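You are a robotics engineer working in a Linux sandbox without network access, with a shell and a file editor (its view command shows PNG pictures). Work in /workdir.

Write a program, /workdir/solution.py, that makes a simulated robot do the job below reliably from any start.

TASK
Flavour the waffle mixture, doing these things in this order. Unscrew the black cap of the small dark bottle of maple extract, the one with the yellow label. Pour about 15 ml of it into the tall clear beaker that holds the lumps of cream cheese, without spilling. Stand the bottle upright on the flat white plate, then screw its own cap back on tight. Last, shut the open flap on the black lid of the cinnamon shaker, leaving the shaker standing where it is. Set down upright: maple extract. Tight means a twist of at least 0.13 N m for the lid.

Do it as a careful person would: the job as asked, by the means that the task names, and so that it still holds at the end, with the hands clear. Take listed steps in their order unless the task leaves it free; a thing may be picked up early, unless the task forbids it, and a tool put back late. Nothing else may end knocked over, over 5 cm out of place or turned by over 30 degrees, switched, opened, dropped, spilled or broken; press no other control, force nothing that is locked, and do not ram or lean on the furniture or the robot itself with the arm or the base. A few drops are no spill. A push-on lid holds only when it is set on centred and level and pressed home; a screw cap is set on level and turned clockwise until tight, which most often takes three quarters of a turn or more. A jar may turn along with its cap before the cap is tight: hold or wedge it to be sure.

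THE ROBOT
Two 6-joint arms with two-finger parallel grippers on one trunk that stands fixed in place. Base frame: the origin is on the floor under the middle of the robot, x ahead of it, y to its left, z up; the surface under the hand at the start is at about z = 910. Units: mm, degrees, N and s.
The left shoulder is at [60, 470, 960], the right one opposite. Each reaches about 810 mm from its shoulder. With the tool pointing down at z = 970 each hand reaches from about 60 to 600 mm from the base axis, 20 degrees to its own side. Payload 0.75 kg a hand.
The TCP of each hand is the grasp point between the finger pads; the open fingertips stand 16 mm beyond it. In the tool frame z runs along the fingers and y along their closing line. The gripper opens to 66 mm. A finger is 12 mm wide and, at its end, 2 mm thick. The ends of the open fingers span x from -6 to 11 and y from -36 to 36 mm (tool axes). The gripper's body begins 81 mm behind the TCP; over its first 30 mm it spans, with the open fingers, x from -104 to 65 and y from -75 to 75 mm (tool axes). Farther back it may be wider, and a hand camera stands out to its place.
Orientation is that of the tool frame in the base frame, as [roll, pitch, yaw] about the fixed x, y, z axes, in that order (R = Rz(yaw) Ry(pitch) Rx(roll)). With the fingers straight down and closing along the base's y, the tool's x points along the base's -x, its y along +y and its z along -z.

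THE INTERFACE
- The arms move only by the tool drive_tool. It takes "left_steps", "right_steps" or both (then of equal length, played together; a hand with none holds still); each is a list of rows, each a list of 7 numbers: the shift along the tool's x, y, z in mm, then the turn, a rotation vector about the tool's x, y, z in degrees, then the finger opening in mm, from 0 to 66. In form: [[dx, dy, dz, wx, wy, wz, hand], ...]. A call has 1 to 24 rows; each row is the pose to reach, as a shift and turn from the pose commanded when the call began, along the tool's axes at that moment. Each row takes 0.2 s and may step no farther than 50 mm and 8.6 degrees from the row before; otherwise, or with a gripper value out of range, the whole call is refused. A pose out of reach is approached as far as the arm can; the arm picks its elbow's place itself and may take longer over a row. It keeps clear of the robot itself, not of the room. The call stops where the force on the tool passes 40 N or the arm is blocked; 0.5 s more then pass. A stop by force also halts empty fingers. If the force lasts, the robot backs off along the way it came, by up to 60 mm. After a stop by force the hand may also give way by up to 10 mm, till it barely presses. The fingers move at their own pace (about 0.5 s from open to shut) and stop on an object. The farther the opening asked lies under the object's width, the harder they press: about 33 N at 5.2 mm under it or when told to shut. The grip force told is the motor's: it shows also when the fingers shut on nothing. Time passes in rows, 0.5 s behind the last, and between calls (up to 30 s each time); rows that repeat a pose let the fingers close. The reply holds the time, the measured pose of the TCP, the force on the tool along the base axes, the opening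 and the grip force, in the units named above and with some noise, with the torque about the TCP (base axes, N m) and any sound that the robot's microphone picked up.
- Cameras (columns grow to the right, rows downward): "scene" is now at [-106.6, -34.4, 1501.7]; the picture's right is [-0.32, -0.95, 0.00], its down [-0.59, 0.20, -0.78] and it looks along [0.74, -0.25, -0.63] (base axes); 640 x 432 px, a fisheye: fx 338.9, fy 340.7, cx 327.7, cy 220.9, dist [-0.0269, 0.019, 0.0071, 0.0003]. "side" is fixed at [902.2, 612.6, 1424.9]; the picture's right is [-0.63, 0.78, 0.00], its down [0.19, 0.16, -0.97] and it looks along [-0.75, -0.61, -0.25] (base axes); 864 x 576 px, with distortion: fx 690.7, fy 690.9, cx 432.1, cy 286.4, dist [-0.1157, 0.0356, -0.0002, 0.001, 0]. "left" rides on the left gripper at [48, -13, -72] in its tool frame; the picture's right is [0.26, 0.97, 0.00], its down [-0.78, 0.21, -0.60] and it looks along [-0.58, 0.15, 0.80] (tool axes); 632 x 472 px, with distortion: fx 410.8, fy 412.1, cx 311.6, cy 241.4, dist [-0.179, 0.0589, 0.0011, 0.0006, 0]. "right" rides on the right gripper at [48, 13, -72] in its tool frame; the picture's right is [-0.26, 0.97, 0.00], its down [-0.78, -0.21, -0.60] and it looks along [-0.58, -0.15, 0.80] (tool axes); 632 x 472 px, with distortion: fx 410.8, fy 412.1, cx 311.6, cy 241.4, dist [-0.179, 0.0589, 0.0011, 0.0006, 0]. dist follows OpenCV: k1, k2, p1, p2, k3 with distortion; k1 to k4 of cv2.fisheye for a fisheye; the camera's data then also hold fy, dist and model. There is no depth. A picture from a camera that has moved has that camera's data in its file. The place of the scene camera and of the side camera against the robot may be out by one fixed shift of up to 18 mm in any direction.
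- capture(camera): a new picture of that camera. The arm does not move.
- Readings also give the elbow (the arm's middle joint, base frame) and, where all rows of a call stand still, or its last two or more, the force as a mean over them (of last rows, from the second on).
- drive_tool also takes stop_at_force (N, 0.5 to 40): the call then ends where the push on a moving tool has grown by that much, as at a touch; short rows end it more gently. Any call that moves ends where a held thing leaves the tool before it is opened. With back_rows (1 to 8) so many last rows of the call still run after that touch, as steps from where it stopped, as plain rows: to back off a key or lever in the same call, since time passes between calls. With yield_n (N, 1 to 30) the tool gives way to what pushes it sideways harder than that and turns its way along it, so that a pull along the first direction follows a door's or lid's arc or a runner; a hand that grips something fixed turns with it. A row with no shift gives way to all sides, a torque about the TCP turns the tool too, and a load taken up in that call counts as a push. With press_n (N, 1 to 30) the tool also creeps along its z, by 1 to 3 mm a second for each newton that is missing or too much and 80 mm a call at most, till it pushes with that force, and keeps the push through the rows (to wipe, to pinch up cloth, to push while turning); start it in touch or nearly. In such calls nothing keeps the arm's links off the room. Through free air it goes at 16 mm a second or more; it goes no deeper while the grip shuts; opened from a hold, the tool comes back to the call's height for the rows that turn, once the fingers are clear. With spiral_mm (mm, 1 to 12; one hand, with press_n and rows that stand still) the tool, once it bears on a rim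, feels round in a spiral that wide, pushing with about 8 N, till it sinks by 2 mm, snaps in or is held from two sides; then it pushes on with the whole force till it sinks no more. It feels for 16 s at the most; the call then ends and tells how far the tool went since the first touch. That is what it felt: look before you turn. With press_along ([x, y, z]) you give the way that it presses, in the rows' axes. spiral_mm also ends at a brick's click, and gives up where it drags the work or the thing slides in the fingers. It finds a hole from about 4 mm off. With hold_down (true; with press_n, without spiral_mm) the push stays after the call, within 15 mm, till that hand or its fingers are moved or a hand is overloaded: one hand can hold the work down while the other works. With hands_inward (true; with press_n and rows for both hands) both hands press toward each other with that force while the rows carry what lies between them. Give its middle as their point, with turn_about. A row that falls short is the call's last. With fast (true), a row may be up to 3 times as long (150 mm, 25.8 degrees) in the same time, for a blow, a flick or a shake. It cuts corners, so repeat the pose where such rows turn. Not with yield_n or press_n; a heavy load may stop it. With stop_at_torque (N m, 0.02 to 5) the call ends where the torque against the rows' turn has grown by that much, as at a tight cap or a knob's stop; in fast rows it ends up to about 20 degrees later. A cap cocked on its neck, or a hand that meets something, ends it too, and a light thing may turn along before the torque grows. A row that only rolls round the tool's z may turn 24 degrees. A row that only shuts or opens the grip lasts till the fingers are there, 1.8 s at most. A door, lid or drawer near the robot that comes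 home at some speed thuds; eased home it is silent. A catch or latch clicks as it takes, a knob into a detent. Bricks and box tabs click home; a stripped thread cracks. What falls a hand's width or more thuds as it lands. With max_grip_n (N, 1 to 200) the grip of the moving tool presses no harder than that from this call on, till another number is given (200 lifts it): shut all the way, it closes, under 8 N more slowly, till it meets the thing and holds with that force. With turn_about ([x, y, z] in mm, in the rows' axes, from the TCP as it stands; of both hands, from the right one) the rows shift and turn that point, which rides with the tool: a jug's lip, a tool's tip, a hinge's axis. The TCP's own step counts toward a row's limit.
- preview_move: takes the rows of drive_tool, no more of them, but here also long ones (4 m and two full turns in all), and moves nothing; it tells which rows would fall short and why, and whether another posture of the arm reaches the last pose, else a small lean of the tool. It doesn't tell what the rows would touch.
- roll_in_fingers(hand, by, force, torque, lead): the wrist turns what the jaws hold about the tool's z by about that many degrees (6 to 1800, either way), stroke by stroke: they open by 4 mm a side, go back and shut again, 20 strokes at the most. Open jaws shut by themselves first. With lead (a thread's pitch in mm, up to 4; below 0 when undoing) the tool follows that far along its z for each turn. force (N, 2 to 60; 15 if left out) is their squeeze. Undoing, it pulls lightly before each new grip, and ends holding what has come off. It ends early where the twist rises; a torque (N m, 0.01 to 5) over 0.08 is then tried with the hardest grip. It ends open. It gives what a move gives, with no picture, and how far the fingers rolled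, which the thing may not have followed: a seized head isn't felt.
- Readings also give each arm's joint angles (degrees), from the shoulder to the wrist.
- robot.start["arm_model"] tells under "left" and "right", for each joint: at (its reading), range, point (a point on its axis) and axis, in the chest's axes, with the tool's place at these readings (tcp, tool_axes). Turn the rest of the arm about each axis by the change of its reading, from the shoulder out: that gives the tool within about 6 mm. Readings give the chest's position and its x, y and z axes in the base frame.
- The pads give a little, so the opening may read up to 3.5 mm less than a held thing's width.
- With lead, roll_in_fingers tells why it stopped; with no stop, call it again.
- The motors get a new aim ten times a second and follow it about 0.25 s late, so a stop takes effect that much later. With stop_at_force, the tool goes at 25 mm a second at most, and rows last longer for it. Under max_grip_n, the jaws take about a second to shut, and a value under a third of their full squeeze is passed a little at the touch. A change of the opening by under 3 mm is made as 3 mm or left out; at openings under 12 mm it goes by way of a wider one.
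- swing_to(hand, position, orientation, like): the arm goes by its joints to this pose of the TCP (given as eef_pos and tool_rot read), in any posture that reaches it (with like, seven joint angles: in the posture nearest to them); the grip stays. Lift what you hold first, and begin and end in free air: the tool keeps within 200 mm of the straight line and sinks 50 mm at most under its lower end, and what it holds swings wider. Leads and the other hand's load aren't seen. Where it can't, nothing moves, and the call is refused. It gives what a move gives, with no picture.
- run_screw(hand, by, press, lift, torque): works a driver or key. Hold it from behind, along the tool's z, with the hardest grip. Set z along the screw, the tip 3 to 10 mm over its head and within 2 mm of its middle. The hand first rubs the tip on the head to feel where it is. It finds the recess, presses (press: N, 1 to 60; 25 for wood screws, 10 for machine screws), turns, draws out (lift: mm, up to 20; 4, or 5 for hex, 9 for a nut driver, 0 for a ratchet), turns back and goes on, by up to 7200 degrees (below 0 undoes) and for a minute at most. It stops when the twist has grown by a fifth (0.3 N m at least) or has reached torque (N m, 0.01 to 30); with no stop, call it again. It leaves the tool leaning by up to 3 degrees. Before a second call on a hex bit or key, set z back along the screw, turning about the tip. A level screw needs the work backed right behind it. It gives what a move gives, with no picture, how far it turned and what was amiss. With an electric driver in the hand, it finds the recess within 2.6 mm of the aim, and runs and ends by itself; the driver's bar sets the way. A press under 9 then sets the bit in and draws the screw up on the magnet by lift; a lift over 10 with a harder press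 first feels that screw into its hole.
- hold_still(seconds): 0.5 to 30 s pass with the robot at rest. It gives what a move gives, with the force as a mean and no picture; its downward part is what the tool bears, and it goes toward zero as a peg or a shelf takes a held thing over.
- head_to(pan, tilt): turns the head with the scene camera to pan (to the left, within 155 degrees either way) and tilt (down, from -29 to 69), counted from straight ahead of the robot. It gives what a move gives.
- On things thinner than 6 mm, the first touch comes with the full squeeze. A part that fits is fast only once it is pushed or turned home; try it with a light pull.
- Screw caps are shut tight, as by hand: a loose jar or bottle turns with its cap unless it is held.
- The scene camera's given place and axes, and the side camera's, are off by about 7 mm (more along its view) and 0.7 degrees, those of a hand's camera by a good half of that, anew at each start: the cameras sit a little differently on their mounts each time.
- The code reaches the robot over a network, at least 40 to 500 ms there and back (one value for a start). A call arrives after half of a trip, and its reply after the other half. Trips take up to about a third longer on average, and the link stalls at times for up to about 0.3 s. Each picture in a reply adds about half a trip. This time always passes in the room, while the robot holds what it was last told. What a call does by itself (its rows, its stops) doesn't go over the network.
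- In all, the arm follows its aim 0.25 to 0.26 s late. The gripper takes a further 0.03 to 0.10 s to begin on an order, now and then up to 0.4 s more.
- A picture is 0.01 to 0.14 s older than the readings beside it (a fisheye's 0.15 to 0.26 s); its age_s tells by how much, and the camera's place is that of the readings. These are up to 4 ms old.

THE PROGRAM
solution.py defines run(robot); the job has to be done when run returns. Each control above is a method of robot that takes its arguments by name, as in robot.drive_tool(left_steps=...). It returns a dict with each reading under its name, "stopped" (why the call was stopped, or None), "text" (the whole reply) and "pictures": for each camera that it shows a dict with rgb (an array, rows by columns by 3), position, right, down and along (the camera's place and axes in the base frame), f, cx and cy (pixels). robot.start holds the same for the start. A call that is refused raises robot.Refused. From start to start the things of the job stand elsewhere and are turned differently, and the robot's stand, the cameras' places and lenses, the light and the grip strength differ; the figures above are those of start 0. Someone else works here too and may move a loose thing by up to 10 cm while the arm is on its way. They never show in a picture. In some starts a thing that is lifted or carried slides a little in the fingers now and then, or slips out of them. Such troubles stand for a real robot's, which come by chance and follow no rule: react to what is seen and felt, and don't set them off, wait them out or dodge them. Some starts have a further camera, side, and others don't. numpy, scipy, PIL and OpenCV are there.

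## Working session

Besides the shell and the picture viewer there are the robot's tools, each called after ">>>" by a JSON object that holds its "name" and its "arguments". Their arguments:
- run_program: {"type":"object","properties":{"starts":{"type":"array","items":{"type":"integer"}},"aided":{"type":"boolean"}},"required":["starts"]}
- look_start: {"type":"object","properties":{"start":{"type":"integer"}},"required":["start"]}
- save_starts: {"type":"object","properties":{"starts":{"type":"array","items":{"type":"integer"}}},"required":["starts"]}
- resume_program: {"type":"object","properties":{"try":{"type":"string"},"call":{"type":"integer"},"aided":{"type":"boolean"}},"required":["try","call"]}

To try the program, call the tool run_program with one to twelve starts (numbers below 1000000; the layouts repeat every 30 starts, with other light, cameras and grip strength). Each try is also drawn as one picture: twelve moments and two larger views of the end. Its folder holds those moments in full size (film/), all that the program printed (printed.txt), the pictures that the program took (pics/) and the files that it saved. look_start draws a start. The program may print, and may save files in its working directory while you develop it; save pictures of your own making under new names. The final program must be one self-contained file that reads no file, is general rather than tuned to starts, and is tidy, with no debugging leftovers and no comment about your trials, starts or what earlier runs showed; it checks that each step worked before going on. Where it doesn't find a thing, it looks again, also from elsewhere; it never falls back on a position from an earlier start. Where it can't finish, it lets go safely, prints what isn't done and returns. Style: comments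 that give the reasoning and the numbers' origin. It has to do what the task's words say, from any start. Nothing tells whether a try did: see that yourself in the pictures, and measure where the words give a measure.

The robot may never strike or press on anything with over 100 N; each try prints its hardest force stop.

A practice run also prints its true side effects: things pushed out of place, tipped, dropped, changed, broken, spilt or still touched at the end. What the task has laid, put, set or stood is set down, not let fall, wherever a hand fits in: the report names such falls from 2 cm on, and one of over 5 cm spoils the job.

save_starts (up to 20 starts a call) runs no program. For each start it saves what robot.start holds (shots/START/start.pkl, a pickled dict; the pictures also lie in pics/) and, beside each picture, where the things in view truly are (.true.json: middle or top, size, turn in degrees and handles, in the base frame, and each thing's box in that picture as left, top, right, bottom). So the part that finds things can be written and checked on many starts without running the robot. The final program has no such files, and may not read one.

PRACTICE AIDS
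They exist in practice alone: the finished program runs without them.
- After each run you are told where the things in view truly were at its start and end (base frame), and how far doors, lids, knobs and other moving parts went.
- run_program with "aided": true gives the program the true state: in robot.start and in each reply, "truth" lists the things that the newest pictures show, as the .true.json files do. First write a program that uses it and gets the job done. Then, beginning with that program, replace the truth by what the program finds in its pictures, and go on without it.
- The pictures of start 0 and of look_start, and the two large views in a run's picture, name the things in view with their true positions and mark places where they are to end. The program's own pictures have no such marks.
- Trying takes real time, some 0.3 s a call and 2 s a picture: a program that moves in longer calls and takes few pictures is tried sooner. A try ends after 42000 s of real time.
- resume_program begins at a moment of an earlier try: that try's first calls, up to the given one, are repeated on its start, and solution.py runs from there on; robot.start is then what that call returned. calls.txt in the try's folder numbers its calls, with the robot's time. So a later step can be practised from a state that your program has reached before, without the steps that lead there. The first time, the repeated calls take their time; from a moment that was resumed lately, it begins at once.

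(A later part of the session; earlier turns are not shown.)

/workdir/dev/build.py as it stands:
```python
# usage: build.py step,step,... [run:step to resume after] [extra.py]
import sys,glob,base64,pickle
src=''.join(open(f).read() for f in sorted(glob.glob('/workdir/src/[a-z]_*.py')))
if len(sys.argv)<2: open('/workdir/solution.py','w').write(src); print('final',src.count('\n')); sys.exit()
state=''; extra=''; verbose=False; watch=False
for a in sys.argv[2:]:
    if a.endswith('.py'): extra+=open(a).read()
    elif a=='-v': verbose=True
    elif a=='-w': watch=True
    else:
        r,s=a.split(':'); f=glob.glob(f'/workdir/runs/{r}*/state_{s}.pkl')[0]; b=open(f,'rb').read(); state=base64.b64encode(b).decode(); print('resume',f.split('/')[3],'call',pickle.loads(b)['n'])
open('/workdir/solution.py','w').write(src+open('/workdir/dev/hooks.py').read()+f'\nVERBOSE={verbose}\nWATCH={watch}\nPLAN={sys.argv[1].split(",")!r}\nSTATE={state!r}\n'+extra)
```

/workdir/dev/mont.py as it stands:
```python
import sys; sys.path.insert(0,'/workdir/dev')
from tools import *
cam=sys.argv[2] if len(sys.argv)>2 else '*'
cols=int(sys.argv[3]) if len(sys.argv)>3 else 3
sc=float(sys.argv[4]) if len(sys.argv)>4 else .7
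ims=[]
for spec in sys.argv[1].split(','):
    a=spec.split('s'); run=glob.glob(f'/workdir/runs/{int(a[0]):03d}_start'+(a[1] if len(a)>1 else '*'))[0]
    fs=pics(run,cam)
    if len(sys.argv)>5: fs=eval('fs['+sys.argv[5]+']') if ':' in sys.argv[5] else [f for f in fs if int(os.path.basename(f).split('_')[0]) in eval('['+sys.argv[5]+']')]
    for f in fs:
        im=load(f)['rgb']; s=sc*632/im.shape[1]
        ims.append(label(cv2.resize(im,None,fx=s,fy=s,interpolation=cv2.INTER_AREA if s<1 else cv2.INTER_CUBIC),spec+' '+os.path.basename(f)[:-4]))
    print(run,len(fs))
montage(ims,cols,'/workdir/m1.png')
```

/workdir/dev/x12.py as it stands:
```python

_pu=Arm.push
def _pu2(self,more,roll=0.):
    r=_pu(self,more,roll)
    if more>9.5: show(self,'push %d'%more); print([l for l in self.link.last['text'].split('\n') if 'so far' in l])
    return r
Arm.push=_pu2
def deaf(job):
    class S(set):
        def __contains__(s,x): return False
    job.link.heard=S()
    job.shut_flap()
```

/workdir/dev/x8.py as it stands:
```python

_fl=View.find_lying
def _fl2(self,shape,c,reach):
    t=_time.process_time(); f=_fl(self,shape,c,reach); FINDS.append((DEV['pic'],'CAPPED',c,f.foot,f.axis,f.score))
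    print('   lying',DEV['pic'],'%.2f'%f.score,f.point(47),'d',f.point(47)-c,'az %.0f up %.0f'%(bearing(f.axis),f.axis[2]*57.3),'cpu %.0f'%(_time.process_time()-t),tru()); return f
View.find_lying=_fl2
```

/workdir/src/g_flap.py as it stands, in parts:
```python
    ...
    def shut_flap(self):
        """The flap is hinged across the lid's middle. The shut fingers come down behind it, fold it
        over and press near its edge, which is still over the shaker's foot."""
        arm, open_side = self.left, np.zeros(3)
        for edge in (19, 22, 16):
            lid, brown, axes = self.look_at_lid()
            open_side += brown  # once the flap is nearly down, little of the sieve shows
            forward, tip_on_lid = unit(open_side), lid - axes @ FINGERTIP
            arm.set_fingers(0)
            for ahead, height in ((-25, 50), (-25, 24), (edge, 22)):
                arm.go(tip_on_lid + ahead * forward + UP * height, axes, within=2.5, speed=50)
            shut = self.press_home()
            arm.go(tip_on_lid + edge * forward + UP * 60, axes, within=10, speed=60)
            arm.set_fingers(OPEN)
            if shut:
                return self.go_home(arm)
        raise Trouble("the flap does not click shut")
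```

>>> {"name": "resume_program", "arguments": {"try": "061_start105", "call": 374, "aided": true}}

```text
start 105: the program ran to its end; ended at 595 s after 112 calls; force stops 8, the hardest at 45 N; side effects: none; picture: runs/063_start105/film.png
truly, at the start (base frame, mm): maple extract bottle middle [540.0, -167.0, 955.0], turned 131.0 degrees; mixing beaker middle [403.0, -79.0, 1005.0], turned 164.0 degrees; side plate middle [460.0, -373.0, 920.0], turned -148.0 degrees; cinnamon shaker flap middle [479.0, 80.0, 1055.0], turned to 88.0 degrees (shut 0.0, open 110.0); tongs middle [614.0, -531.0, 925.0], turned -90.0 degrees; lid middle [540.0, -167.0, 995.0], turned 131.0 degrees; blender button middle [675.0, -332.0, 969.0], slid to -0.0 (shut 0.0, open 3.0); cinnamon shaker cap middle [480.0, 80.0, 1029.0], turned -90.0 degrees; stick blender middle [675.0, -441.0, 940.0], turned -90.0 degrees
truly, at the end (base frame, mm): maple extract bottle middle [459.0, -371.0, 962.0], turned 142.0 degrees; mixing beaker middle [403.0, -79.0, 1005.0], turned 164.0 degrees; side plate middle [460.0, -373.0, 920.0], turned -148.0 degrees; cinnamon shaker flap middle [470.0, 80.0, 1041.0], turned to -0.0 degrees (shut 0.0, open 110.0); cinnamon shaker cap middle [484.0, 80.0, 1029.0], turned -89.0 degrees; cinnamon shaker middle [484.0, 80.0, 972.0], turned -89.0 degrees; cream cheese slice middle [408.0, -65.0, 971.0]; cream cheese lump middle [407.0, -80.0, 939.0]; lid middle [459.0, -371.0, 1002.0], turned -152.0 degrees; teaspoon measure middle [695.0, 37.0, 935.0], turned 166.0 degrees; cereal bowl middle [664.0, 277.0, 962.0], turned -90.0 degrees; half teaspoon measure middle [720.0, 57.0, 933.0], turned 160.0 degrees; sweetener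 bottle cap middle [618.0, -115.0, 917.0], turned -90.0 degrees; amber sweetener bottle middle [749.0, -6.0, 976.0], turned -90.0 degrees; tablespoon measure middle [731.0, 85.0, 938.0], turned 173.0 degrees; cutlery drawer middle [546.0, 65.0, 758.0], slid to 0.0 (shut 0.0, open 360.0)
truly, parts that move: cinnamon shaker flap turns from 0 (shut) to 110 (open) degrees: 88 at the start, -0 to 88 on the way, -0 at the end; blender button slides from 0 (shut) to 3 (open) mm: -0 at the start, -0 to -0 on the way, -0 at the end; cutlery drawer slides from 0 (shut) to 360 (open) mm: 0 at the start, 0 to 0 on the way, 0 at the end
the flap does not click shut")
<run_path>.Trouble: the flap does not click shut
```

```bash
cd /workdir; grep -E "push|lid \[|so far|heard|lower|bear [0-9]+ 26" runs/063_start105/log.txt | cut -c1-170
```

```text
   lid [ 480.9   77.3 1037. ] forward -174 size 0.72 pitch 45 [('cinnamon shaker flap', [479.0, 80.0, 1055.0]), ('cinnamon shaker cap', [480.0, 80.0, 1029.0])]
   lower 393 True [ 453.8   84.2 1070. ] by [ -2.7   1.4 -12.7] 
   bear 396 26 F [7.9, -6.8, 21.7] T 0.06 [ 450.2   86.5 1056.7] q6 164 lean [ 30.1 -27.8] 
   bear 397 26 F [2.6, -2.5, 19.3] T -0.01 [ 449.8   86.9 1056.5] q6 164 lean [ 30.1 -27.8] 
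   push 12 398 left [ 449.4   86.9 1056.2] q [ 45.1   9.4  90.2  -2.8  34.9 164. ] lead [ 0.1  2.7  2.2 -0.2  1.3  0.3] gap 0.0 F [12.6, -11.5, 36.4] T 0.01
   bear 401 26 F [5.3, -2.0, 22.1] T -0.01 [ 449.9   87.6 1056.7] q6 164 lean [ 30.2 -27.7] 
   bear 402 26 F [10.7, -7.8, 29.0] T 0.03 [ 449.8   87.7 1056.5] q6 165 lean [ 30.3 -27.6] 
    > 403 heard: click
   push 24 403 left [ 448.7   87.5 1056.6] q [ 45.    9.2  90.5  -2.5  34.7 164.3] lead [0. 0. 0. 0. 0. 0.] gap 0.0 F [-0.7, 0.1, -0.6] T 0.0
['stops so far: 1, the hardest at 40 N']
   bear 406 26 F [7.4, -6.8, 22.7] T 0.06 [ 448.    87.2 1055. ] q6 164 lean [ 29.8 -28. ] 
   bear 407 26 F [9.6, -7.8, 26.5] T 0.07 [ 448.5   87.2 1054.9] q6 164 lean [ 29.8 -28.1] 
   push 36 408 left [ 448.2   86.8 1055.2] q [ 45.    9.2  90.9  -2.   34.  164.2] lead [0. 0. 0. 0. 0. 0.] gap 0.0 F [-1.9, 1.3, -0.6] T 0.05
['stops so far: 2, the hardest at 44 N']
   lid [ 483.9   78.2 1038.5] forward -178 size 0.52 pitch 45 [('cinnamon shaker flap', [468.0, 80.0, 1041.0]), ('cinnamon shaker cap', [482.0, 80.0, 1029.0])]
   lower 429 True [ 452.2   85.9 1072.7] by [ -3.    1.4 -17.2] 
   bear 432 26 F [3.0, -2.5, 16.1] T 0.0 [ 448.5   88.1 1055.1] q6 165 lean [ 30.2 -27.7] 
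   bear 433 26 F [7.7, -8.6, 27.0] T 0.02 [ 448.3   87.8 1055. ] q6 165 lean [ 30.3 -27.9] 
   push 12 434 left [ 447.6   87.9 1056.3] q [ 45.3   8.8  91.2  -3.6  33.9 165.5] lead [0. 0. 0. 0. 0. 0.] gap 0.0 F [-0.9, 0.3, -0.1] T -0.02
['stops so far: 3, the hardest at 44 N']
   bear 437 26 F [8.6, -8.8, 22.7] T 0.03 [ 447.6   88.3 1055.3] q6 165 lean [ 30.5 -27.9] 
   bear 438 26 F [3.5, -2.2, 20.5] T 0.01 [ 447.6   88.2 1055.2] q6 165 lean [ 30.5 -27.9] 
   push 24 439 left [ 447.3   87.5 1055.6] q [ 45.3   8.8  91.6  -3.4  33.3 165.5] lead [0. 0. 0. 0. 0. 0.] gap 0.0 F [-4.1, 2.9, -0.8] T 0.02
['stops so far: 4, the hardest at 44 N']
   bear 442 26 F [8.1, -7.4, 22.4] T 0.03 [ 447.6   87.4 1055.2] q6 165 lean [ 30.6 -28.2] 
   bear 443 26 F [8.5, -7.5, 24.5] T 0.0 [ 447.8   87.2 1055.1] q6 165 lean [ 30.7 -28.3] 
   push 36 444 left [ 447.    86.6 1055.4] q [ 45.3   8.7  92.   -3.   32.4 165.4] lead [0. 0. 0. 0. 0. 0.] gap 0.0 F [-2.2, 0.9, -0.2] T 0.03
['stops so far: 5, the hardest at 45 N']
   lid [ 484.1   77.7 1038.4] forward -179 size 0.41 pitch 45 [('cinnamon shaker flap', [469.0, 80.0, 1041.0]), ('cinnamon shaker cap', [483.0, 80.0, 1029.0])]
   lower 466 True [ 459.6   86.  1073.2] by [ -3.9   1.5 -17.8] 
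   bear 469 26 F [8.9, -9.0, 18.4] T 0.06 [ 454.7   87.8 1055.2] q6 164 lean [ 30.3 -27.7] 
   bear 470 26 F [8.1, -6.5, 24.4] T 0.03 [ 454.8   88.2 1055.1] q6 164 lean [ 30.4 -27.6] 
   push 12 471 left [ 454.7   88.4 1056.7] q [ 44.6   9.8  89.9  -2.7  34.4 163.9] lead [0. 0. 0. 0. 0. 0.] gap 0.0 F [-1.1, 0.6, 0.3] T -0.01
['stops so far: 6, the hardest at 45 N']
   bear 474 26 F [12.0, -10.0, 24.5] T 0.01 [ 455.3   88.2 1054.9] q6 164 lean [ 30.6 -27.8] 
   bear 475 26 F [8.1, -5.9, 23.1] T 0.01 [ 455.4   88.4 1054.9] q6 164 lean [ 30.7 -27.8] 
   push 24 476 left [ 455.    88.  1055.2] q [ 44.6   9.7  90.4  -3.   33.4 164.5] lead [0. 0. 0. 0. 0. 0.] gap 0.0 F [-1.5, -0.5, 0.2] T 0.02
['stops so far: 7, the hardest at 45 N']
   bear 479 26 F [7.3, -7.4, 21.1] T -0.02 [ 455.2   88.1 1054.9] q6 165 lean [ 30.8 -28. ] 
   bear 480 26 F [9.4, -10.3, 27.9] T 0.03 [ 454.8   87.9 1054.8] q6 165 lean [ 30.7 -28. ] 
   push 36 481 left [ 454.8   87.1 1055.1] q [ 44.7   9.6  90.8  -2.8  32.6 164.8] lead [0. 0. 0. 0. 0. 0.] gap 0.0 F [-2.4, 1.2, -0.5] T -0.01
['stops so far: 8, the hardest at 45 N']
```

```bash
cd /workdir; python3 dev/mont.py 63s105 left 3 0.6 >/dev/null; ls runs/063_start105/pics | grep left | head -20
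```

```text
422_left.json
422_left.png
424_left.json
424_left.png
459_left.json
459_left.png
461_left.json
461_left.png
496_left.json
496_left.png
498_left.json
498_left.png
533_left.json
533_left.png
```

View /workdir/m1.png

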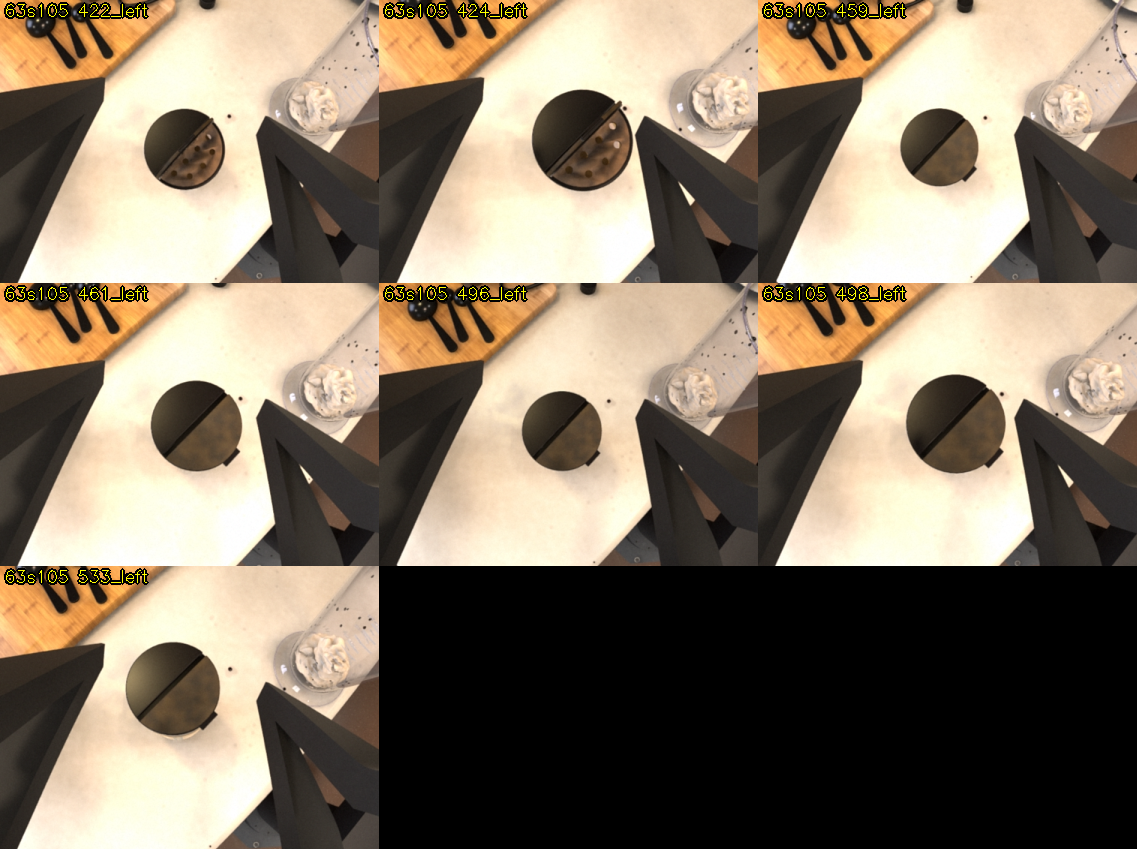

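```bash
cd /workdir; sed -i 's/# once the flap is nearly down, little of the sieve shows/# a flap that is nearly down hides the sieve/' src/g_flap.py; python3 dev/build.py fetch_bottle,hand_to_left,unscrew,park_cap,pour,stand_on_plate,cap_bottle,shut_flap dev/x4.py dev/x8.py dev/x12.py
```

```text
(no output)
```

>>> {"name": "run_program", "arguments": {"starts": [120,122,123,124,125,126,127,128,129,130,131,132], "aided": true}}

```text
start 120: the program ran to its end; ended at 507 s after 373 calls; force stops 0; side effects: none; picture: runs/064_start120/film.png
truly, at the start (base frame, mm): maple extract bottle middle [473.0, -79.0, 955.0], turned -17.0 degrees; mixing beaker middle [375.0, 64.0, 1005.0], turned -117.0 degrees; side plate middle [350.0, -232.0, 920.0], turned 100.0 degrees; cinnamon shaker flap middle [379.0, 180.0, 1055.0], turned to 88.0 degrees (shut 0.0, open 110.0); tongs middle [514.0, -431.0, 925.0], turned -90.0 degrees; cinnamon shaker cap middle [380.0, 180.0, 1029.0], turned -90.0 degrees; cereal bowl middle [564.0, 377.0, 962.0], turned -90.0 degrees; cinnamon shaker middle [380.0, 180.0, 972.0], turned -90.0 degrees; stick blender middle [575.0, -341.0, 940.0], turned -90.0 degrees; blender button middle [575.0, -232.0, 969.0], slid to -0.0 (shut 0.0, open 3.0); cream cheese slice middle [363.0, 70.0, 971.0]
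truly, at the end (base frame, mm): maple extract bottle middle [351.0, -224.0, 962.0], turned 149.0 degrees; mixing beaker middle [375.0, 64.0, 1005.0], turned -117.0 degrees; side plate middle [350.0, -232.0, 920.0], turned 100.0 degrees; cinnamon shaker flap middle [366.0, 180.0, 1041.0], turned to -0.0 degrees (shut 0.0, open 110.0); lid middle [351.0, -224.0, 1002.0], turned -125.0 degrees; tongs middle [514.0, -431.0, 925.0], turned -90.0 degrees; cinnamon shaker cap middle [380.0, 180.0, 1029.0], turned -90.0 degrees; cereal bowl middle [564.0, 377.0, 962.0], turned -90.0 degrees; cinnamon shaker middle [380.0, 180.0, 972.0], turned -90.0 degrees; stick blender middle [575.0, -341.0, 940.0], turned -90.0 degrees; blender button middle [575.0, -232.0, 969.0], slid to -0.0 (shut 0.0, open 3.0); cream cheese slice middle [363.0, 70.0, 971.0]
truly, parts that move: cinnamon shaker flap turns from 0 (shut) to 110 (open) degrees: 88 at the start, -0 to 88 on the way, -0 at the end; blender button slides from 0 (shut) to 3 (open) mm: -0 at the start, -0 to -0 on the way, -0 at the end; left gadget drawer slides from 0 (shut) to 360 (open) mm: 0 at the start, 0 to 0 on the way, 0 at the end; right gadget drawer slides from 0 (shut) to 360 (open) mm: 0 at the start, 0 to 0 on the way, 0 at the end; cutlery drawer slides from 0 (shut) to 360 (open) mm: 0 at the start, 0 to 0 on the way, 0 at the end

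start 122: the program ran to its end; ended at 621 s after 420 calls; force stops 1, the hardest at 40 N; side effects: none; picture: runs/064_start122/film.png
truly, at the start (base frame, mm): maple extract bottle middle [265.0, -144.0, 955.0], turned -91.0 degrees; mixing beaker middle [316.0, 0.0, 1005.0], turned 110.0 degrees; side plate middle [335.0, -310.0, 920.0], turned -104.0 degrees; cinnamon shaker flap middle [379.0, 180.0, 1055.0], turned to 88.0 degrees (shut 0.0, open 110.0); tongs middle [514.0, -431.0, 925.0], turned -90.0 degrees; cinnamon shaker cap middle [380.0, 180.0, 1029.0], turned -90.0 degrees; cereal bowl middle [564.0, 377.0, 962.0], turned -90.0 degrees; cinnamon shaker middle [380.0, 180.0, 972.0], turned -90.0 degrees; lid middle [265.0, -144.0, 995.0], turned -91.0 degrees; stick blender middle [575.0, -341.0, 940.0], turned -90.0 degrees; blender button middle [575.0, -232.0, 969.0], slid to -0.0 (shut 0.0, open 3.0)
truly, at the end (base frame, mm): maple extract bottle middle [338.0, -308.0, 962.0], turned 9.0 degrees; mixing beaker middle [316.0, 0.0, 1005.0], turned 110.0 degrees; side plate middle [335.0, -310.0, 920.0], turned -104.0 degrees; cinnamon shaker flap middle [366.0, 180.0, 1041.0], turned to -0.0 degrees (shut 0.0, open 110.0); lid middle [338.0, -308.0, 1002.0], turned 66.0 degrees; cinnamon shaker cap middle [380.0, 180.0, 1029.0], turned -90.0 degrees; tongs middle [514.0, -431.0, 925.0], turned -90.0 degrees; cereal bowl middle [564.0, 377.0, 962.0], turned -90.0 degrees; cinnamon shaker middle [380.0, 180.0, 972.0], turned -90.0 degrees; stick blender middle [575.0, -341.0, 940.0], turned -90.0 degrees; blender button middle [575.0, -232.0, 969.0], slid to -0.0 (shut 0.0, open 3.0)
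truly, parts that move: cinnamon shaker flap turns from 0 (shut) to 110 (open) degrees: 88 at the start, -0 to 88 on the way, -0 at the end; blender button slides from 0 (shut) to 3 (open) mm: -0 at the start, -0 to -0 on the way, -0 at the end; left gadget drawer slides from 0 (shut) to 360 (open) mm: 0 at the start, 0 to 0 on the way, 0 at the end; cutlery drawer slides from 0 (shut) to 360 (open) mm: 0 at the start, 0 to 0 on the way, 0 at the end; right gadget drawer slides from 0 (shut) to 360 (open) mm: 0 at the start, 0 to 0 on the way, 0 at the end

start 123: the program ran to its end; ended at 575 s after 344 calls; force stops 1, the hardest at 40 N; side effects: none; picture: runs/064_start123/film.png
truly, at the start (base frame, mm): maple extract bottle middle [457.0, 2.0, 955.0], turned 72.0 degrees; mixing beaker middle [496.0, 120.0, 1005.0], turned 5.0 degrees; side plate middle [385.0, -221.0, 920.0], turned 52.0 degrees; cinnamon shaker flap middle [429.0, 230.0, 1055.0], turned to 88.0 degrees (shut 0.0, open 110.0); cinnamon shaker cap middle [430.0, 230.0, 1029.0], turned -90.0 degrees; cinnamon shaker middle [430.0, 230.0, 972.0], turned -90.0 degrees; tongs middle [564.0, -381.0, 925.0], turned -90.0 degrees; cereal bowl middle [614.0, 427.0, 962.0], turned -90.0 degrees; blender beater disc middle [625.0, -467.0, 940.0], turned to -0.0 degrees (shut 0.0, open 360.0)
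truly, at the end (base frame, mm): maple extract bottle middle [387.0, -221.0, 962.0], turned 176.0 degrees; mixing beaker middle [496.0, 120.0, 1005.0], turned 5.0 degrees; side plate middle [385.0, -221.0, 920.0], turned 51.0 degrees; cinnamon shaker flap middle [416.0, 230.0, 1041.0], turned to -0.0 degrees (shut 0.0, open 110.0); cinnamon shaker cap middle [430.0, 230.0, 1029.0], turned -90.0 degrees; lid middle [387.0, -221.0, 1002.0], turned -130.0 degrees; cinnamon shaker middle [430.0, 230.0, 972.0], turned -90.0 degrees; cereal bowl middle [614.0, 427.0, 962.0], turned -90.0 degrees; tongs middle [564.0, -381.0, 925.0], turned -90.0 degrees; blender beater disc middle [625.0, -467.0, 940.0], turned to -0.0 degrees (shut 0.0, open 360.0)
truly, parts that move: cinnamon shaker flap turns from 0 (shut) to 110 (open) degrees: 88 at the start, -0 to 88 on the way, -0 at the end; blender beater disc turns from 0 (shut) to 360 (open) degrees: -0 at the start, -0 to -0 on the way, -0 at the end; blender button slides from 0 (shut) to 3 (open) mm: -0 at the start, -0 to -0 on the way, -0 at the end; left gadget drawer slides from 0 (shut) to 360 (open) mm: 0 at the start, 0 to 0 on the way, 0 at the end; cutlery drawer slides from 0 (shut) to 360 (open) mm: 0 at the start, 0 to 0 on the way, 0 at the end; right gadget drawer slides from 0 (shut) to 360 (open) mm: 0 at the start, 0 to 0 on the way, 0 at the end

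start 124: the program ran to its end; ended at 580 s after 468 calls; force stops 0; side effects: none; picture: runs/064_start124/film.png
truly, at the start (base frame, mm): maple extract bottle middle [296.0, -269.0, 955.0], turned 83.0 degrees; mixing beaker middle [340.0, -63.0, 1005.0], turned -180.0 degrees; side plate middle [345.0, -424.0, 920.0], turned -66.0 degrees; cinnamon shaker flap middle [379.0, 130.0, 1055.0], turned to 88.0 degrees (shut 0.0, open 110.0); lid middle [296.0, -269.0, 995.0], turned 83.0 degrees; tongs middle [514.0, -481.0, 925.0], turned -90.0 degrees; cereal bowl middle [564.0, 327.0, 962.0], turned -90.0 degrees; cinnamon shaker cap middle [380.0, 130.0, 1029.0], turned -90.0 degrees; stick blender middle [575.0, -391.0, 940.0], turned -90.0 degrees; blender button middle [575.0, -282.0, 969.0], slid to -0.0 (shut 0.0, open 3.0); cinnamon shaker middle [380.0, 130.0, 972.0], turned -90.0 degrees; left gadget drawer middle [447.0, -343.0, 758.0], slid to 0.0 (shut 0.0, open 360.0)
truly, at the end (base frame, mm): maple extract bottle middle [346.0, -418.0, 962.0], turned -149.0 degrees; mixing beaker middle [340.0, -63.0, 1005.0], turned -180.0 degrees; side plate middle [345.0, -424.0, 920.0], turned -67.0 degrees; cinnamon shaker flap middle [366.0, 130.0, 1041.0], turned to -0.0 degrees (shut 0.0, open 110.0); lid middle [346.0, -418.0, 1002.0], turned -82.0 degrees; tongs middle [514.0, -481.0, 925.0], turned -90.0 degrees; cereal bowl middle [564.0, 327.0, 962.0], turned -90.0 degrees; cinnamon shaker cap middle [380.0, 130.0, 1029.0], turned -90.0 degrees; stick blender middle [575.0, -391.0, 940.0], turned -90.0 degrees; blender button middle [575.0, -282.0, 969.0], slid to -0.0 (shut 0.0, open 3.0); cinnamon shaker middle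 [380.0, 130.0, 972.0], turned -90.0 degrees
truly, parts that move: cinnamon shaker flap turns from 0 (shut) to 110 (open) degrees: 88 at the start, -0 to 88 on the way, -0 at the end; blender button slides from 0 (shut) to 3 (open) mm: -0 at the start, -0 to -0 on the way, -0 at the end; left gadget drawer slides from 0 (shut) to 360 (open) mm: 0 at the start, 0 to 0 on the way, 0 at the end; cutlery drawer slides from 0 (shut) to 360 (open) mm: 0 at the start, 0 to 0 on the way, 0 at the end; right gadget drawer slides from 0 (shut) to 360 (open) mm: 0 at the start, 0 to 0 on the way, 0 at the end

start 125: the program ran to its end; ended at 583 s after 346 calls; force stops 2, the hardest at 40 N; side effects: none; picture: runs/064_start125/film.png
truly, at the start (base frame, mm): maple extract bottle middle [349.0, -127.0, 955.0], turned -50.0 degrees; mixing beaker middle [424.0, 46.0, 1005.0], turned -7.0 degrees; side plate middle [327.0, -289.0, 920.0], turned -146.0 degrees; cinnamon shaker flap middle [379.0, 180.0, 1055.0], turned to 88.0 degrees (shut 0.0, open 110.0); tongs middle [514.0, -431.0, 925.0], turned -90.0 degrees; cinnamon shaker cap middle [380.0, 180.0, 1029.0], turned -90.0 degrees; cereal bowl middle [564.0, 377.0, 962.0], turned -90.0 degrees; blender beater disc middle [575.0, -517.0, 940.0], turned to -0.0 degrees (shut 0.0, open 360.0); cinnamon shaker middle [380.0, 180.0, 972.0], turned -90.0 degrees; lid middle [349.0, -127.0, 995.0], turned -50.0 degrees; stick blender middle [575.0, -341.0, 940.0], turned -90.0 degrees; blender button middle [575.0, -232.0, 969.0], slid to -0.0 (shut 0.0, open 3.0)
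truly, at the end (base frame, mm): maple extract bottle middle [326.0, -289.0, 962.0], turned -65.0 degrees; mixing beaker middle [424.0, 46.0, 1005.0], turned -7.0 degrees; side plate middle [327.0, -289.0, 920.0], turned -147.0 degrees; cinnamon shaker flap middle [366.0, 180.0, 1041.0], turned to -0.0 degrees (shut 0.0, open 110.0); lid middle [326.0, -289.0, 1002.0], turned -4.0 degrees; tongs middle [514.0, -431.0, 925.0], turned -90.0 degrees; cinnamon shaker cap middle [380.0, 180.0, 1029.0], turned -90.0 degrees; cereal bowl middle [564.0, 377.0, 962.0], turned -90.0 degrees; blender beater disc middle [575.0, -517.0, 940.0], turned to -0.0 degrees (shut 0.0, open 360.0); cinnamon shaker middle [380.0, 180.0, 972.0], turned -90.0 degrees; stick blender middle [575.0, -341.0, 940.0], turned -90.0 degrees; blender button middle [575.0, -232.0, 969.0], slid to -0.0 (shut 0.0, open 3.0)
truly, parts that move: cinnamon shaker flap turns from 0 (shut) to 110 (open) degrees: 88 at the start, -0 to 88 on the way, -0 at the end; blender beater disc turns from 0 (shut) to 360 (open) degrees: -0 at the start, -0 to -0 on the way, -0 at the end; blender button slides from 0 (shut) to 3 (open) mm: -0 at the start, -0 to -0 on the way, -0 at the end; left gadget drawer slides from 0 (shut) to 360 (open) mm: 0 at the start, 0 to 0 on the way, 0 at the end; cutlery drawer slides from 0 (shut) to 360 (open) mm: 0 at the start, 0 to 0 on the way, 0 at the end; right gadget drawer slides from 0 (shut) to 360 (open) mm: 0 at the start, 0 to 0 on the way, 0 at the end

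start 126: the program ran to its end; ended at 566 s after 413 calls; force stops 0; side effects: none; picture: runs/064_start126/film.png
truly, at the start (base frame, mm): maple extract bottle middle [355.0, -183.0, 955.0], turned -11.0 degrees; mixing beaker middle [326.0, 47.0, 1005.0], turned -166.0 degrees; side plate middle [390.0, -313.0, 920.0], turned 90.0 degrees; cinnamon shaker flap middle [379.0, 180.0, 1055.0], turned to 88.0 degrees (shut 0.0, open 110.0); tongs middle [514.0, -431.0, 925.0], turned -90.0 degrees; cinnamon shaker cap middle [380.0, 180.0, 1029.0], turned -90.0 degrees; lid middle [355.0, -183.0, 995.0], turned -11.0 degrees; cereal bowl middle [564.0, 377.0, 962.0], turned -90.0 degrees; cinnamon shaker middle [380.0, 180.0, 972.0], turned -90.0 degrees; stick blender middle [575.0, -341.0, 940.0], turned -90.0 degrees; blender button middle [575.0, -232.0, 969.0], slid to -0.0 (shut 0.0, open 3.0)
truly, at the end (base frame, mm): maple extract bottle middle [401.0, -308.0, 962.0], turned 54.0 degrees; mixing beaker middle [326.0, 47.0, 1005.0], turned -166.0 degrees; side plate middle [390.0, -313.0, 920.0], turned 90.0 degrees; cinnamon shaker flap middle [366.0, 180.0, 1041.0], turned to -0.0 degrees (shut 0.0, open 110.0); lid middle [401.0, -308.0, 1002.0], turned 108.0 degrees; cinnamon shaker cap middle [380.0, 180.0, 1029.0], turned -90.0 degrees; tongs middle [514.0, -431.0, 925.0], turned -90.0 degrees; cereal bowl middle [564.0, 377.0, 962.0], turned -90.0 degrees; cinnamon shaker middle [380.0, 180.0, 972.0], turned -90.0 degrees; stick blender middle [575.0, -341.0, 940.0], turned -90.0 degrees; blender button middle [575.0, -232.0, 969.0], slid to -0.0 (shut 0.0, open 3.0)
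truly, parts that move: cinnamon shaker flap turns from 0 (shut) to 110 (open) degrees: 88 at the start, -0 to 88 on the way, -0 at the end; blender button slides from 0 (shut) to 3 (open) mm: -0 at the start, -0 to -0 on the way, -0 at the end; left gadget drawer slides from 0 (shut) to 360 (open) mm: 0 at the start, 0 to 0 on the way, 0 at the end; cutlery drawer slides from 0 (shut) to 360 (open) mm: 0 at the start, 0 to 0 on the way, 0 at the end; right gadget drawer slides from 0 (shut) to 360 (open) mm: 0 at the start, 0 to 0 on the way, 0 at the end

start 127: the program ran to its end; ended at 274 s after 180 calls; force stops 0; side effects: extract is still touched; picture: runs/064_start127/film.png
truly, at the start (base frame, mm): maple extract bottle middle [374.0, -193.0, 955.0], turned -5.0 degrees; mixing beaker middle [416.0, 36.0, 1005.0], turned 116.0 degrees; side plate middle [329.0, -374.0, 920.0], turned 100.0 degrees; cinnamon shaker flap middle [379.0, 180.0, 1055.0], turned to 88.0 degrees (shut 0.0, open 110.0); tongs middle [514.0, -431.0, 925.0], turned -90.0 degrees; cinnamon shaker cap middle [380.0, 180.0, 1029.0], turned -90.0 degrees; lid middle [374.0, -193.0, 995.0], turned -5.0 degrees; cereal bowl middle [564.0, 377.0, 962.0], turned -90.0 degrees; blender beater disc middle [575.0, -517.0, 940.0], turned to -0.0 degrees (shut 0.0, open 360.0); cinnamon shaker middle [380.0, 180.0, 972.0], turned -90.0 degrees; stick blender middle [575.0, -341.0, 940.0], turned -90.0 degrees; blender button middle [575.0, -232.0, 969.0], slid to -0.0 (shut 0.0, open 3.0)
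truly, at the end (base frame, mm): maple extract bottle middle [327.0, -374.0, 962.0], turned 150.0 degrees; mixing beaker middle [416.0, 36.0, 1005.0], turned 116.0 degrees; side plate middle [329.0, -374.0, 920.0], turned 100.0 degrees; cinnamon shaker flap middle [379.0, 180.0, 1055.0], turned to 88.0 degrees (shut 0.0, open 110.0); tongs middle [514.0, -431.0, 925.0], turned -90.0 degrees; left gadget drawer middle [447.0, -293.0, 758.0], slid to 0.0 (shut 0.0, open 360.0); lid middle [411.0, -627.0, 919.0], turned 0.0 degrees; stick blender middle [575.0, -341.0, 940.0], turned -90.0 degrees; blender beater disc middle [575.0, -517.0, 940.0], turned to -0.0 degrees (shut 0.0, open 360.0); blender button middle [575.0, -232.0, 969.0], slid to -0.0 (shut 0.0, open 3.0); cinnamon shaker cap middle [380.0, 180.0, 1029.0], turned -90.0 degrees; cereal bowl middle [564.0, 377.0, 962.0], turned -90.0 degrees; cinnamon shaker middle [380.0, 180.0, 972.0], turned -90.0 degrees; right gadget drawer middle [447.0, -699.0, 758.0], slid to 0.0 (shut 0.0, open 360.0); blender cord middle [695.0, -213.0, 931.0]; sweetener bottle cap middle [518.0, -15.0, 917.0], turned -90.0 degrees
truly, parts that move: cinnamon shaker flap turns from 0 (shut) to 110 (open) degrees: 88 at the start, 88 to 88 on the way, 88 at the end; blender beater disc turns from 0 (shut) to 360 (open) degrees: -0 at the start, -0 to -0 on the way, -0 at the end; blender button slides from 0 (shut) to 3 (open) mm: -0 at the start, -0 to -0 on the way, -0 at the end; left gadget drawer slides from 0 (shut) to 360 (open) mm: 0 at the start, 0 to 0 on the way, 0 at the end; cutlery drawer slides from 0 (shut) to 360 (open) mm: 0 at the start, 0 to 0 on the way, 0 at the end; right gadget drawer slides from 0 (shut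) to 360 (open) mm: 0 at the start, 0 to 0 on the way, 0 at the end
d no ground to set down on")
<run_path>.Trouble: found no ground to set down on

start 128: the program ran to its end; ended at 578 s after 413 calls; force stops 1, the hardest at 40 N; side effects: none; picture: runs/064_start128/film.png
truly, at the start (base frame, mm): maple extract bottle middle [364.0, 30.0, 955.0], turned -102.0 degrees; mixing beaker middle [450.0, 46.0, 1005.0], turned -90.0 degrees; side plate middle [342.0, -172.0, 920.0], turned 19.0 degrees; cinnamon shaker flap middle [379.0, 180.0, 1055.0], turned to 88.0 degrees (shut 0.0, open 110.0); tongs middle [514.0, -431.0, 925.0], turned -90.0 degrees; cinnamon shaker cap middle [380.0, 180.0, 1029.0], turned -90.0 degrees; cereal bowl middle [564.0, 377.0, 962.0], turned -90.0 degrees; cinnamon shaker middle [380.0, 180.0, 972.0], turned -90.0 degrees; stick blender middle [575.0, -341.0, 940.0], turned -90.0 degrees; blender button middle [575.0, -232.0, 969.0], slid to -0.0 (shut 0.0, open 3.0); paper towel middle [640.0, -638.0, 911.0], its own corners [[503.0, -568.0, 911.0], [508.0, -718.0, 911.0], [777.0, -708.0, 911.0], [772.0, -558.0, 911.0]], 100% lying open
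truly, at the end (base frame, mm): maple extract bottle middle [344.0, -163.0, 962.0], turned -99.0 degrees; mixing beaker middle [450.0, 46.0, 1005.0], turned -90.0 degrees; side plate middle [342.0, -172.0, 920.0], turned 19.0 degrees; cinnamon shaker flap middle [366.0, 180.0, 1041.0], turned to -0.0 degrees (shut 0.0, open 110.0); tongs middle [514.0, -431.0, 925.0], turned -90.0 degrees; cinnamon shaker cap middle [380.0, 180.0, 1029.0], turned -90.0 degrees; lid middle [344.0, -163.0, 1002.0], turned -29.0 degrees; cereal bowl middle [564.0, 377.0, 962.0], turned -90.0 degrees; cinnamon shaker middle [380.0, 180.0, 972.0], turned -90.0 degrees; stick blender middle [575.0, -341.0, 940.0], turned -90.0 degrees; blender button middle [575.0, -232.0, 969.0], slid to -0.0 (shut 0.0, open 3.0)
truly, parts that move: cinnamon shaker flap turns from 0 (shut) to 110 (open) degrees: 88 at the start, -0 to 88 on the way, -0 at the end; blender button slides from 0 (shut) to 3 (open) mm: -0 at the start, -0 to -0 on the way, -0 at the end; cutlery drawer slides from 0 (shut) to 360 (open) mm: 0 at the start, 0 to 0 on the way, 0 at the end; left gadget drawer slides from 0 (shut) to 360 (open) mm: 0 at the start, 0 to 0 on the way, 0 at the end; right gadget drawer slides from 0 (shut) to 360 (open) mm: 0 at the start, 0 to 0 on the way, 0 at the end

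start 129: the program ran to its end; ended at 525 s after 409 calls; force stops 0; side effects: none; picture: runs/064_start129/film.png
truly, at the start (base frame, mm): maple extract bottle middle [475.0, -138.0, 955.0], turned 114.0 degrees; mixing beaker middle [500.0, 18.0, 1005.0], turned 178.0 degrees; side plate middle [376.0, -448.0, 920.0], turned 40.0 degrees; cinnamon shaker flap middle [429.0, 130.0, 1055.0], turned to 88.0 degrees (shut 0.0, open 110.0); tongs middle [564.0, -481.0, 925.0], turned -90.0 degrees; cinnamon shaker cap middle [430.0, 130.0, 1029.0], turned -90.0 degrees; cereal bowl middle [614.0, 327.0, 962.0], turned -90.0 degrees; lid middle [475.0, -138.0, 995.0], turned 114.0 degrees; cinnamon shaker middle [430.0, 130.0, 972.0], turned -90.0 degrees; stick blender middle [625.0, -391.0, 940.0], turned -90.0 degrees
truly, at the end (base frame, mm): maple extract bottle middle [378.0, -443.0, 962.0], turned -115.0 degrees; mixing beaker middle [500.0, 18.0, 1005.0], turned 178.0 degrees; side plate middle [376.0, -448.0, 920.0], turned 39.0 degrees; cinnamon shaker flap middle [416.0, 130.0, 1041.0], turned to -0.0 degrees (shut 0.0, open 110.0); lid middle [378.0, -443.0, 1002.0], turned -36.0 degrees; tongs middle [564.0, -481.0, 925.0], turned -90.0 degrees; cinnamon shaker cap middle [430.0, 130.0, 1029.0], turned -90.0 degrees; cereal bowl middle [614.0, 327.0, 962.0], turned -90.0 degrees; cinnamon shaker middle [430.0, 130.0, 972.0], turned -90.0 degrees; stick blender middle [625.0, -391.0, 940.0], turned -90.0 degrees; blender button middle [625.0, -282.0, 969.0], slid to -0.0 (shut 0.0, open 3.0)
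truly, parts that move: cinnamon shaker flap turns from 0 (shut) to 110 (open) degrees: 88 at the start, -0 to 88 on the way, -0 at the end; left gadget drawer slides from 0 (shut) to 360 (open) mm: 0 at the start, 0 to 0 on the way, 0 at the end; blender button slides from 0 (shut) to 3 (open) mm: -0 at the start, -0 to -0 on the way, -0 at the end; right gadget drawer slides from 0 (shut) to 360 (open) mm: 0 at the start, 0 to 0 on the way, 0 at the end; cutlery drawer slides from 0 (shut) to 360 (open) mm: 0 at the start, 0 to 0 on the way, 0 at the end

start 130: the program ran to its end; ended at 562 s after 402 calls; force stops 2, the hardest at 40 N; side effects: none; picture: runs/064_start130/film.png
truly, at the start (base frame, mm): maple extract bottle middle [368.0, -5.0, 955.0], turned 11.0 degrees; mixing beaker middle [474.0, -24.0, 1005.0], turned -24.0 degrees; side plate middle [414.0, -222.0, 920.0], turned -115.0 degrees; cinnamon shaker flap middle [429.0, 130.0, 1055.0], turned to 88.0 degrees (shut 0.0, open 110.0); tongs middle [564.0, -481.0, 925.0], turned -90.0 degrees; cinnamon shaker cap middle [430.0, 130.0, 1029.0], turned -90.0 degrees; cereal bowl middle [614.0, 327.0, 962.0], turned -90.0 degrees; cinnamon shaker middle [430.0, 130.0, 972.0], turned -90.0 degrees; stick blender middle [625.0, -391.0, 940.0], turned -90.0 degrees; blender button middle [625.0, -282.0, 969.0], slid to -0.0 (shut 0.0, open 3.0)
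truly, at the end (base frame, mm): maple extract bottle middle [412.0, -224.0, 962.0], turned -108.0 degrees; mixing beaker middle [474.0, -24.0, 1005.0], turned -24.0 degrees; side plate middle [414.0, -222.0, 920.0], turned -115.0 degrees; cinnamon shaker flap middle [416.0, 130.0, 1041.0], turned to -0.0 degrees (shut 0.0, open 110.0); lid middle [412.0, -224.0, 1002.0], turned -37.0 degrees; tongs middle [564.0, -481.0, 925.0], turned -90.0 degrees; cinnamon shaker cap middle [430.0, 130.0, 1029.0], turned -90.0 degrees; cereal bowl middle [614.0, 327.0, 962.0], turned -90.0 degrees; cinnamon shaker middle [430.0, 130.0, 972.0], turned -90.0 degrees; stick blender middle [625.0, -391.0, 940.0], turned -90.0 degrees; blender button middle [625.0, -282.0, 969.0], slid to -0.0 (shut 0.0, open 3.0)
truly, parts that move: cinnamon shaker flap turns from 0 (shut) to 110 (open) degrees: 88 at the start, -0 to 88 on the way, -0 at the end; blender button slides from 0 (shut) to 3 (open) mm: -0 at the start, -0 to -0 on the way, -0 at the end; cutlery drawer slides from 0 (shut) to 360 (open) mm: 0 at the start, 0 to 0 on the way, 0 at the end; left gadget drawer slides from 0 (shut) to 360 (open) mm: 0 at the start, 0 to 0 on the way, 0 at the end; right gadget drawer slides from 0 (shut) to 360 (open) mm: 0 at the start, 0 to 0 on the way, 0 at the end

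start 131: the program ran to its end; ended at 604 s after 348 calls; force stops 1, the hardest at 40 N; side effects: none; picture: runs/064_start131/film.png
truly, at the start (base frame, mm): maple extract bottle middle [562.0, -35.0, 955.0], turned 61.0 degrees; mixing beaker middle [605.0, 125.0, 1005.0], turned 98.0 degrees; side plate middle [535.0, -244.0, 920.0], turned 134.0 degrees; cinnamon shaker flap middle [579.0, 280.0, 1055.0], turned to 88.0 degrees (shut 0.0, open 110.0); cinnamon shaker cap middle [580.0, 280.0, 1029.0], turned -90.0 degrees; cinnamon shaker middle [580.0, 280.0, 972.0], turned -90.0 degrees
truly, at the end (base frame, mm): maple extract bottle middle [512.0, -254.0, 962.0], turned 169.0 degrees; mixing beaker middle [605.0, 125.0, 1005.0], turned 98.0 degrees; side plate middle [535.0, -244.0, 920.0], turned 133.0 degrees; cinnamon shaker flap middle [566.0, 280.0, 1041.0], turned to -0.0 degrees (shut 0.0, open 110.0); lid middle [512.0, -254.0, 1002.0], turned -123.0 degrees; cinnamon shaker cap middle [580.0, 280.0, 1029.0], turned -90.0 degrees; cinnamon shaker middle [580.0, 280.0, 972.0], turned -90.0 degrees
truly, parts that move: cinnamon shaker flap turns from 0 (shut) to 110 (open) degrees: 88 at the start, -0 to 88 on the way, -0 at the end; blender button slides from 0 (shut) to 3 (open) mm: -0 at the start, -0 to -0 on the way, -0 at the end; left gadget drawer slides from 0 (shut) to 360 (open) mm: 0 at the start, 0 to 0 on the way, 0 at the end; right gadget drawer slides from 0 (shut) to 360 (open) mm: 0 at the start, 0 to 0 on the way, 0 at the end; cutlery drawer slides from 0 (shut) to 360 (open) mm: 0 at the start, 0 to 0 on the way, 0 at the end

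start 132: the program ran to its end; ended at 542 s after 340 calls; force stops 0; side effects: none; picture: runs/064_start132/film.png
truly, at the start (base frame, mm): maple extract bottle middle [498.0, -167.0, 955.0], turned -158.0 degrees; mixing beaker middle [479.0, -65.0, 1005.0], turned 83.0 degrees; side plate middle [410.0, -331.0, 920.0], turned -4.0 degrees; cinnamon shaker flap middle [429.0, 130.0, 1055.0], turned to 88.0 degrees (shut 0.0, open 110.0); tongs middle [564.0, -481.0, 925.0], turned -90.0 degrees; cinnamon shaker cap middle [430.0, 130.0, 1029.0], turned -90.0 degrees; lid middle [498.0, -167.0, 995.0], turned -158.0 degrees; cereal bowl middle [614.0, 327.0, 962.0], turned -90.0 degrees; cinnamon shaker middle [430.0, 130.0, 972.0], turned -90.0 degrees; stick blender middle [625.0, -391.0, 940.0], turned -90.0 degrees; blender button middle [625.0, -282.0, 969.0], slid to -0.0 (shut 0.0, open 3.0)
truly, at the end (base frame, mm): maple extract bottle middle [415.0, -328.0, 962.0], turned -49.0 degrees; mixing beaker middle [479.0, -65.0, 1005.0], turned 83.0 degrees; side plate middle [410.0, -331.0, 920.0], turned -5.0 degrees; cinnamon shaker flap middle [416.0, 130.0, 1041.0], turned to -0.0 degrees (shut 0.0, open 110.0); lid middle [415.0, -328.0, 1002.0], turned 17.0 degrees; tongs middle [564.0, -481.0, 925.0], turned -90.0 degrees; cinnamon shaker cap middle [430.0, 130.0, 1029.0], turned -90.0 degrees; cereal bowl middle [614.0, 327.0, 962.0], turned -90.0 degrees; cinnamon shaker middle [430.0, 130.0, 972.0], turned -90.0 degrees; stick blender middle [625.0, -391.0, 940.0], turned -90.0 degrees; blender button middle [625.0, -282.0, 969.0], slid to -0.0 (shut 0.0, open 3.0)
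truly, parts that move: cinnamon shaker flap turns from 0 (shut) to 110 (open) degrees: 88 at the start, -0 to 88 on the way, -0 at the end; blender button slides from 0 (shut) to 3 (open) mm: -0 at the start, -0 to -0 on the way, -0 at the end; left gadget drawer slides from 0 (shut) to 360 (open) mm: 0 at the start, 0 to 0 on the way, 0 at the end; right gadget drawer slides from 0 (shut) to 360 (open) mm: 0 at the start, 0 to 0 on the way, 0 at the end; cutlery drawer slides from 0 (shut) to 360 (open) mm: 0 at the start, 0 to 0 on the way, 0 at the end
```

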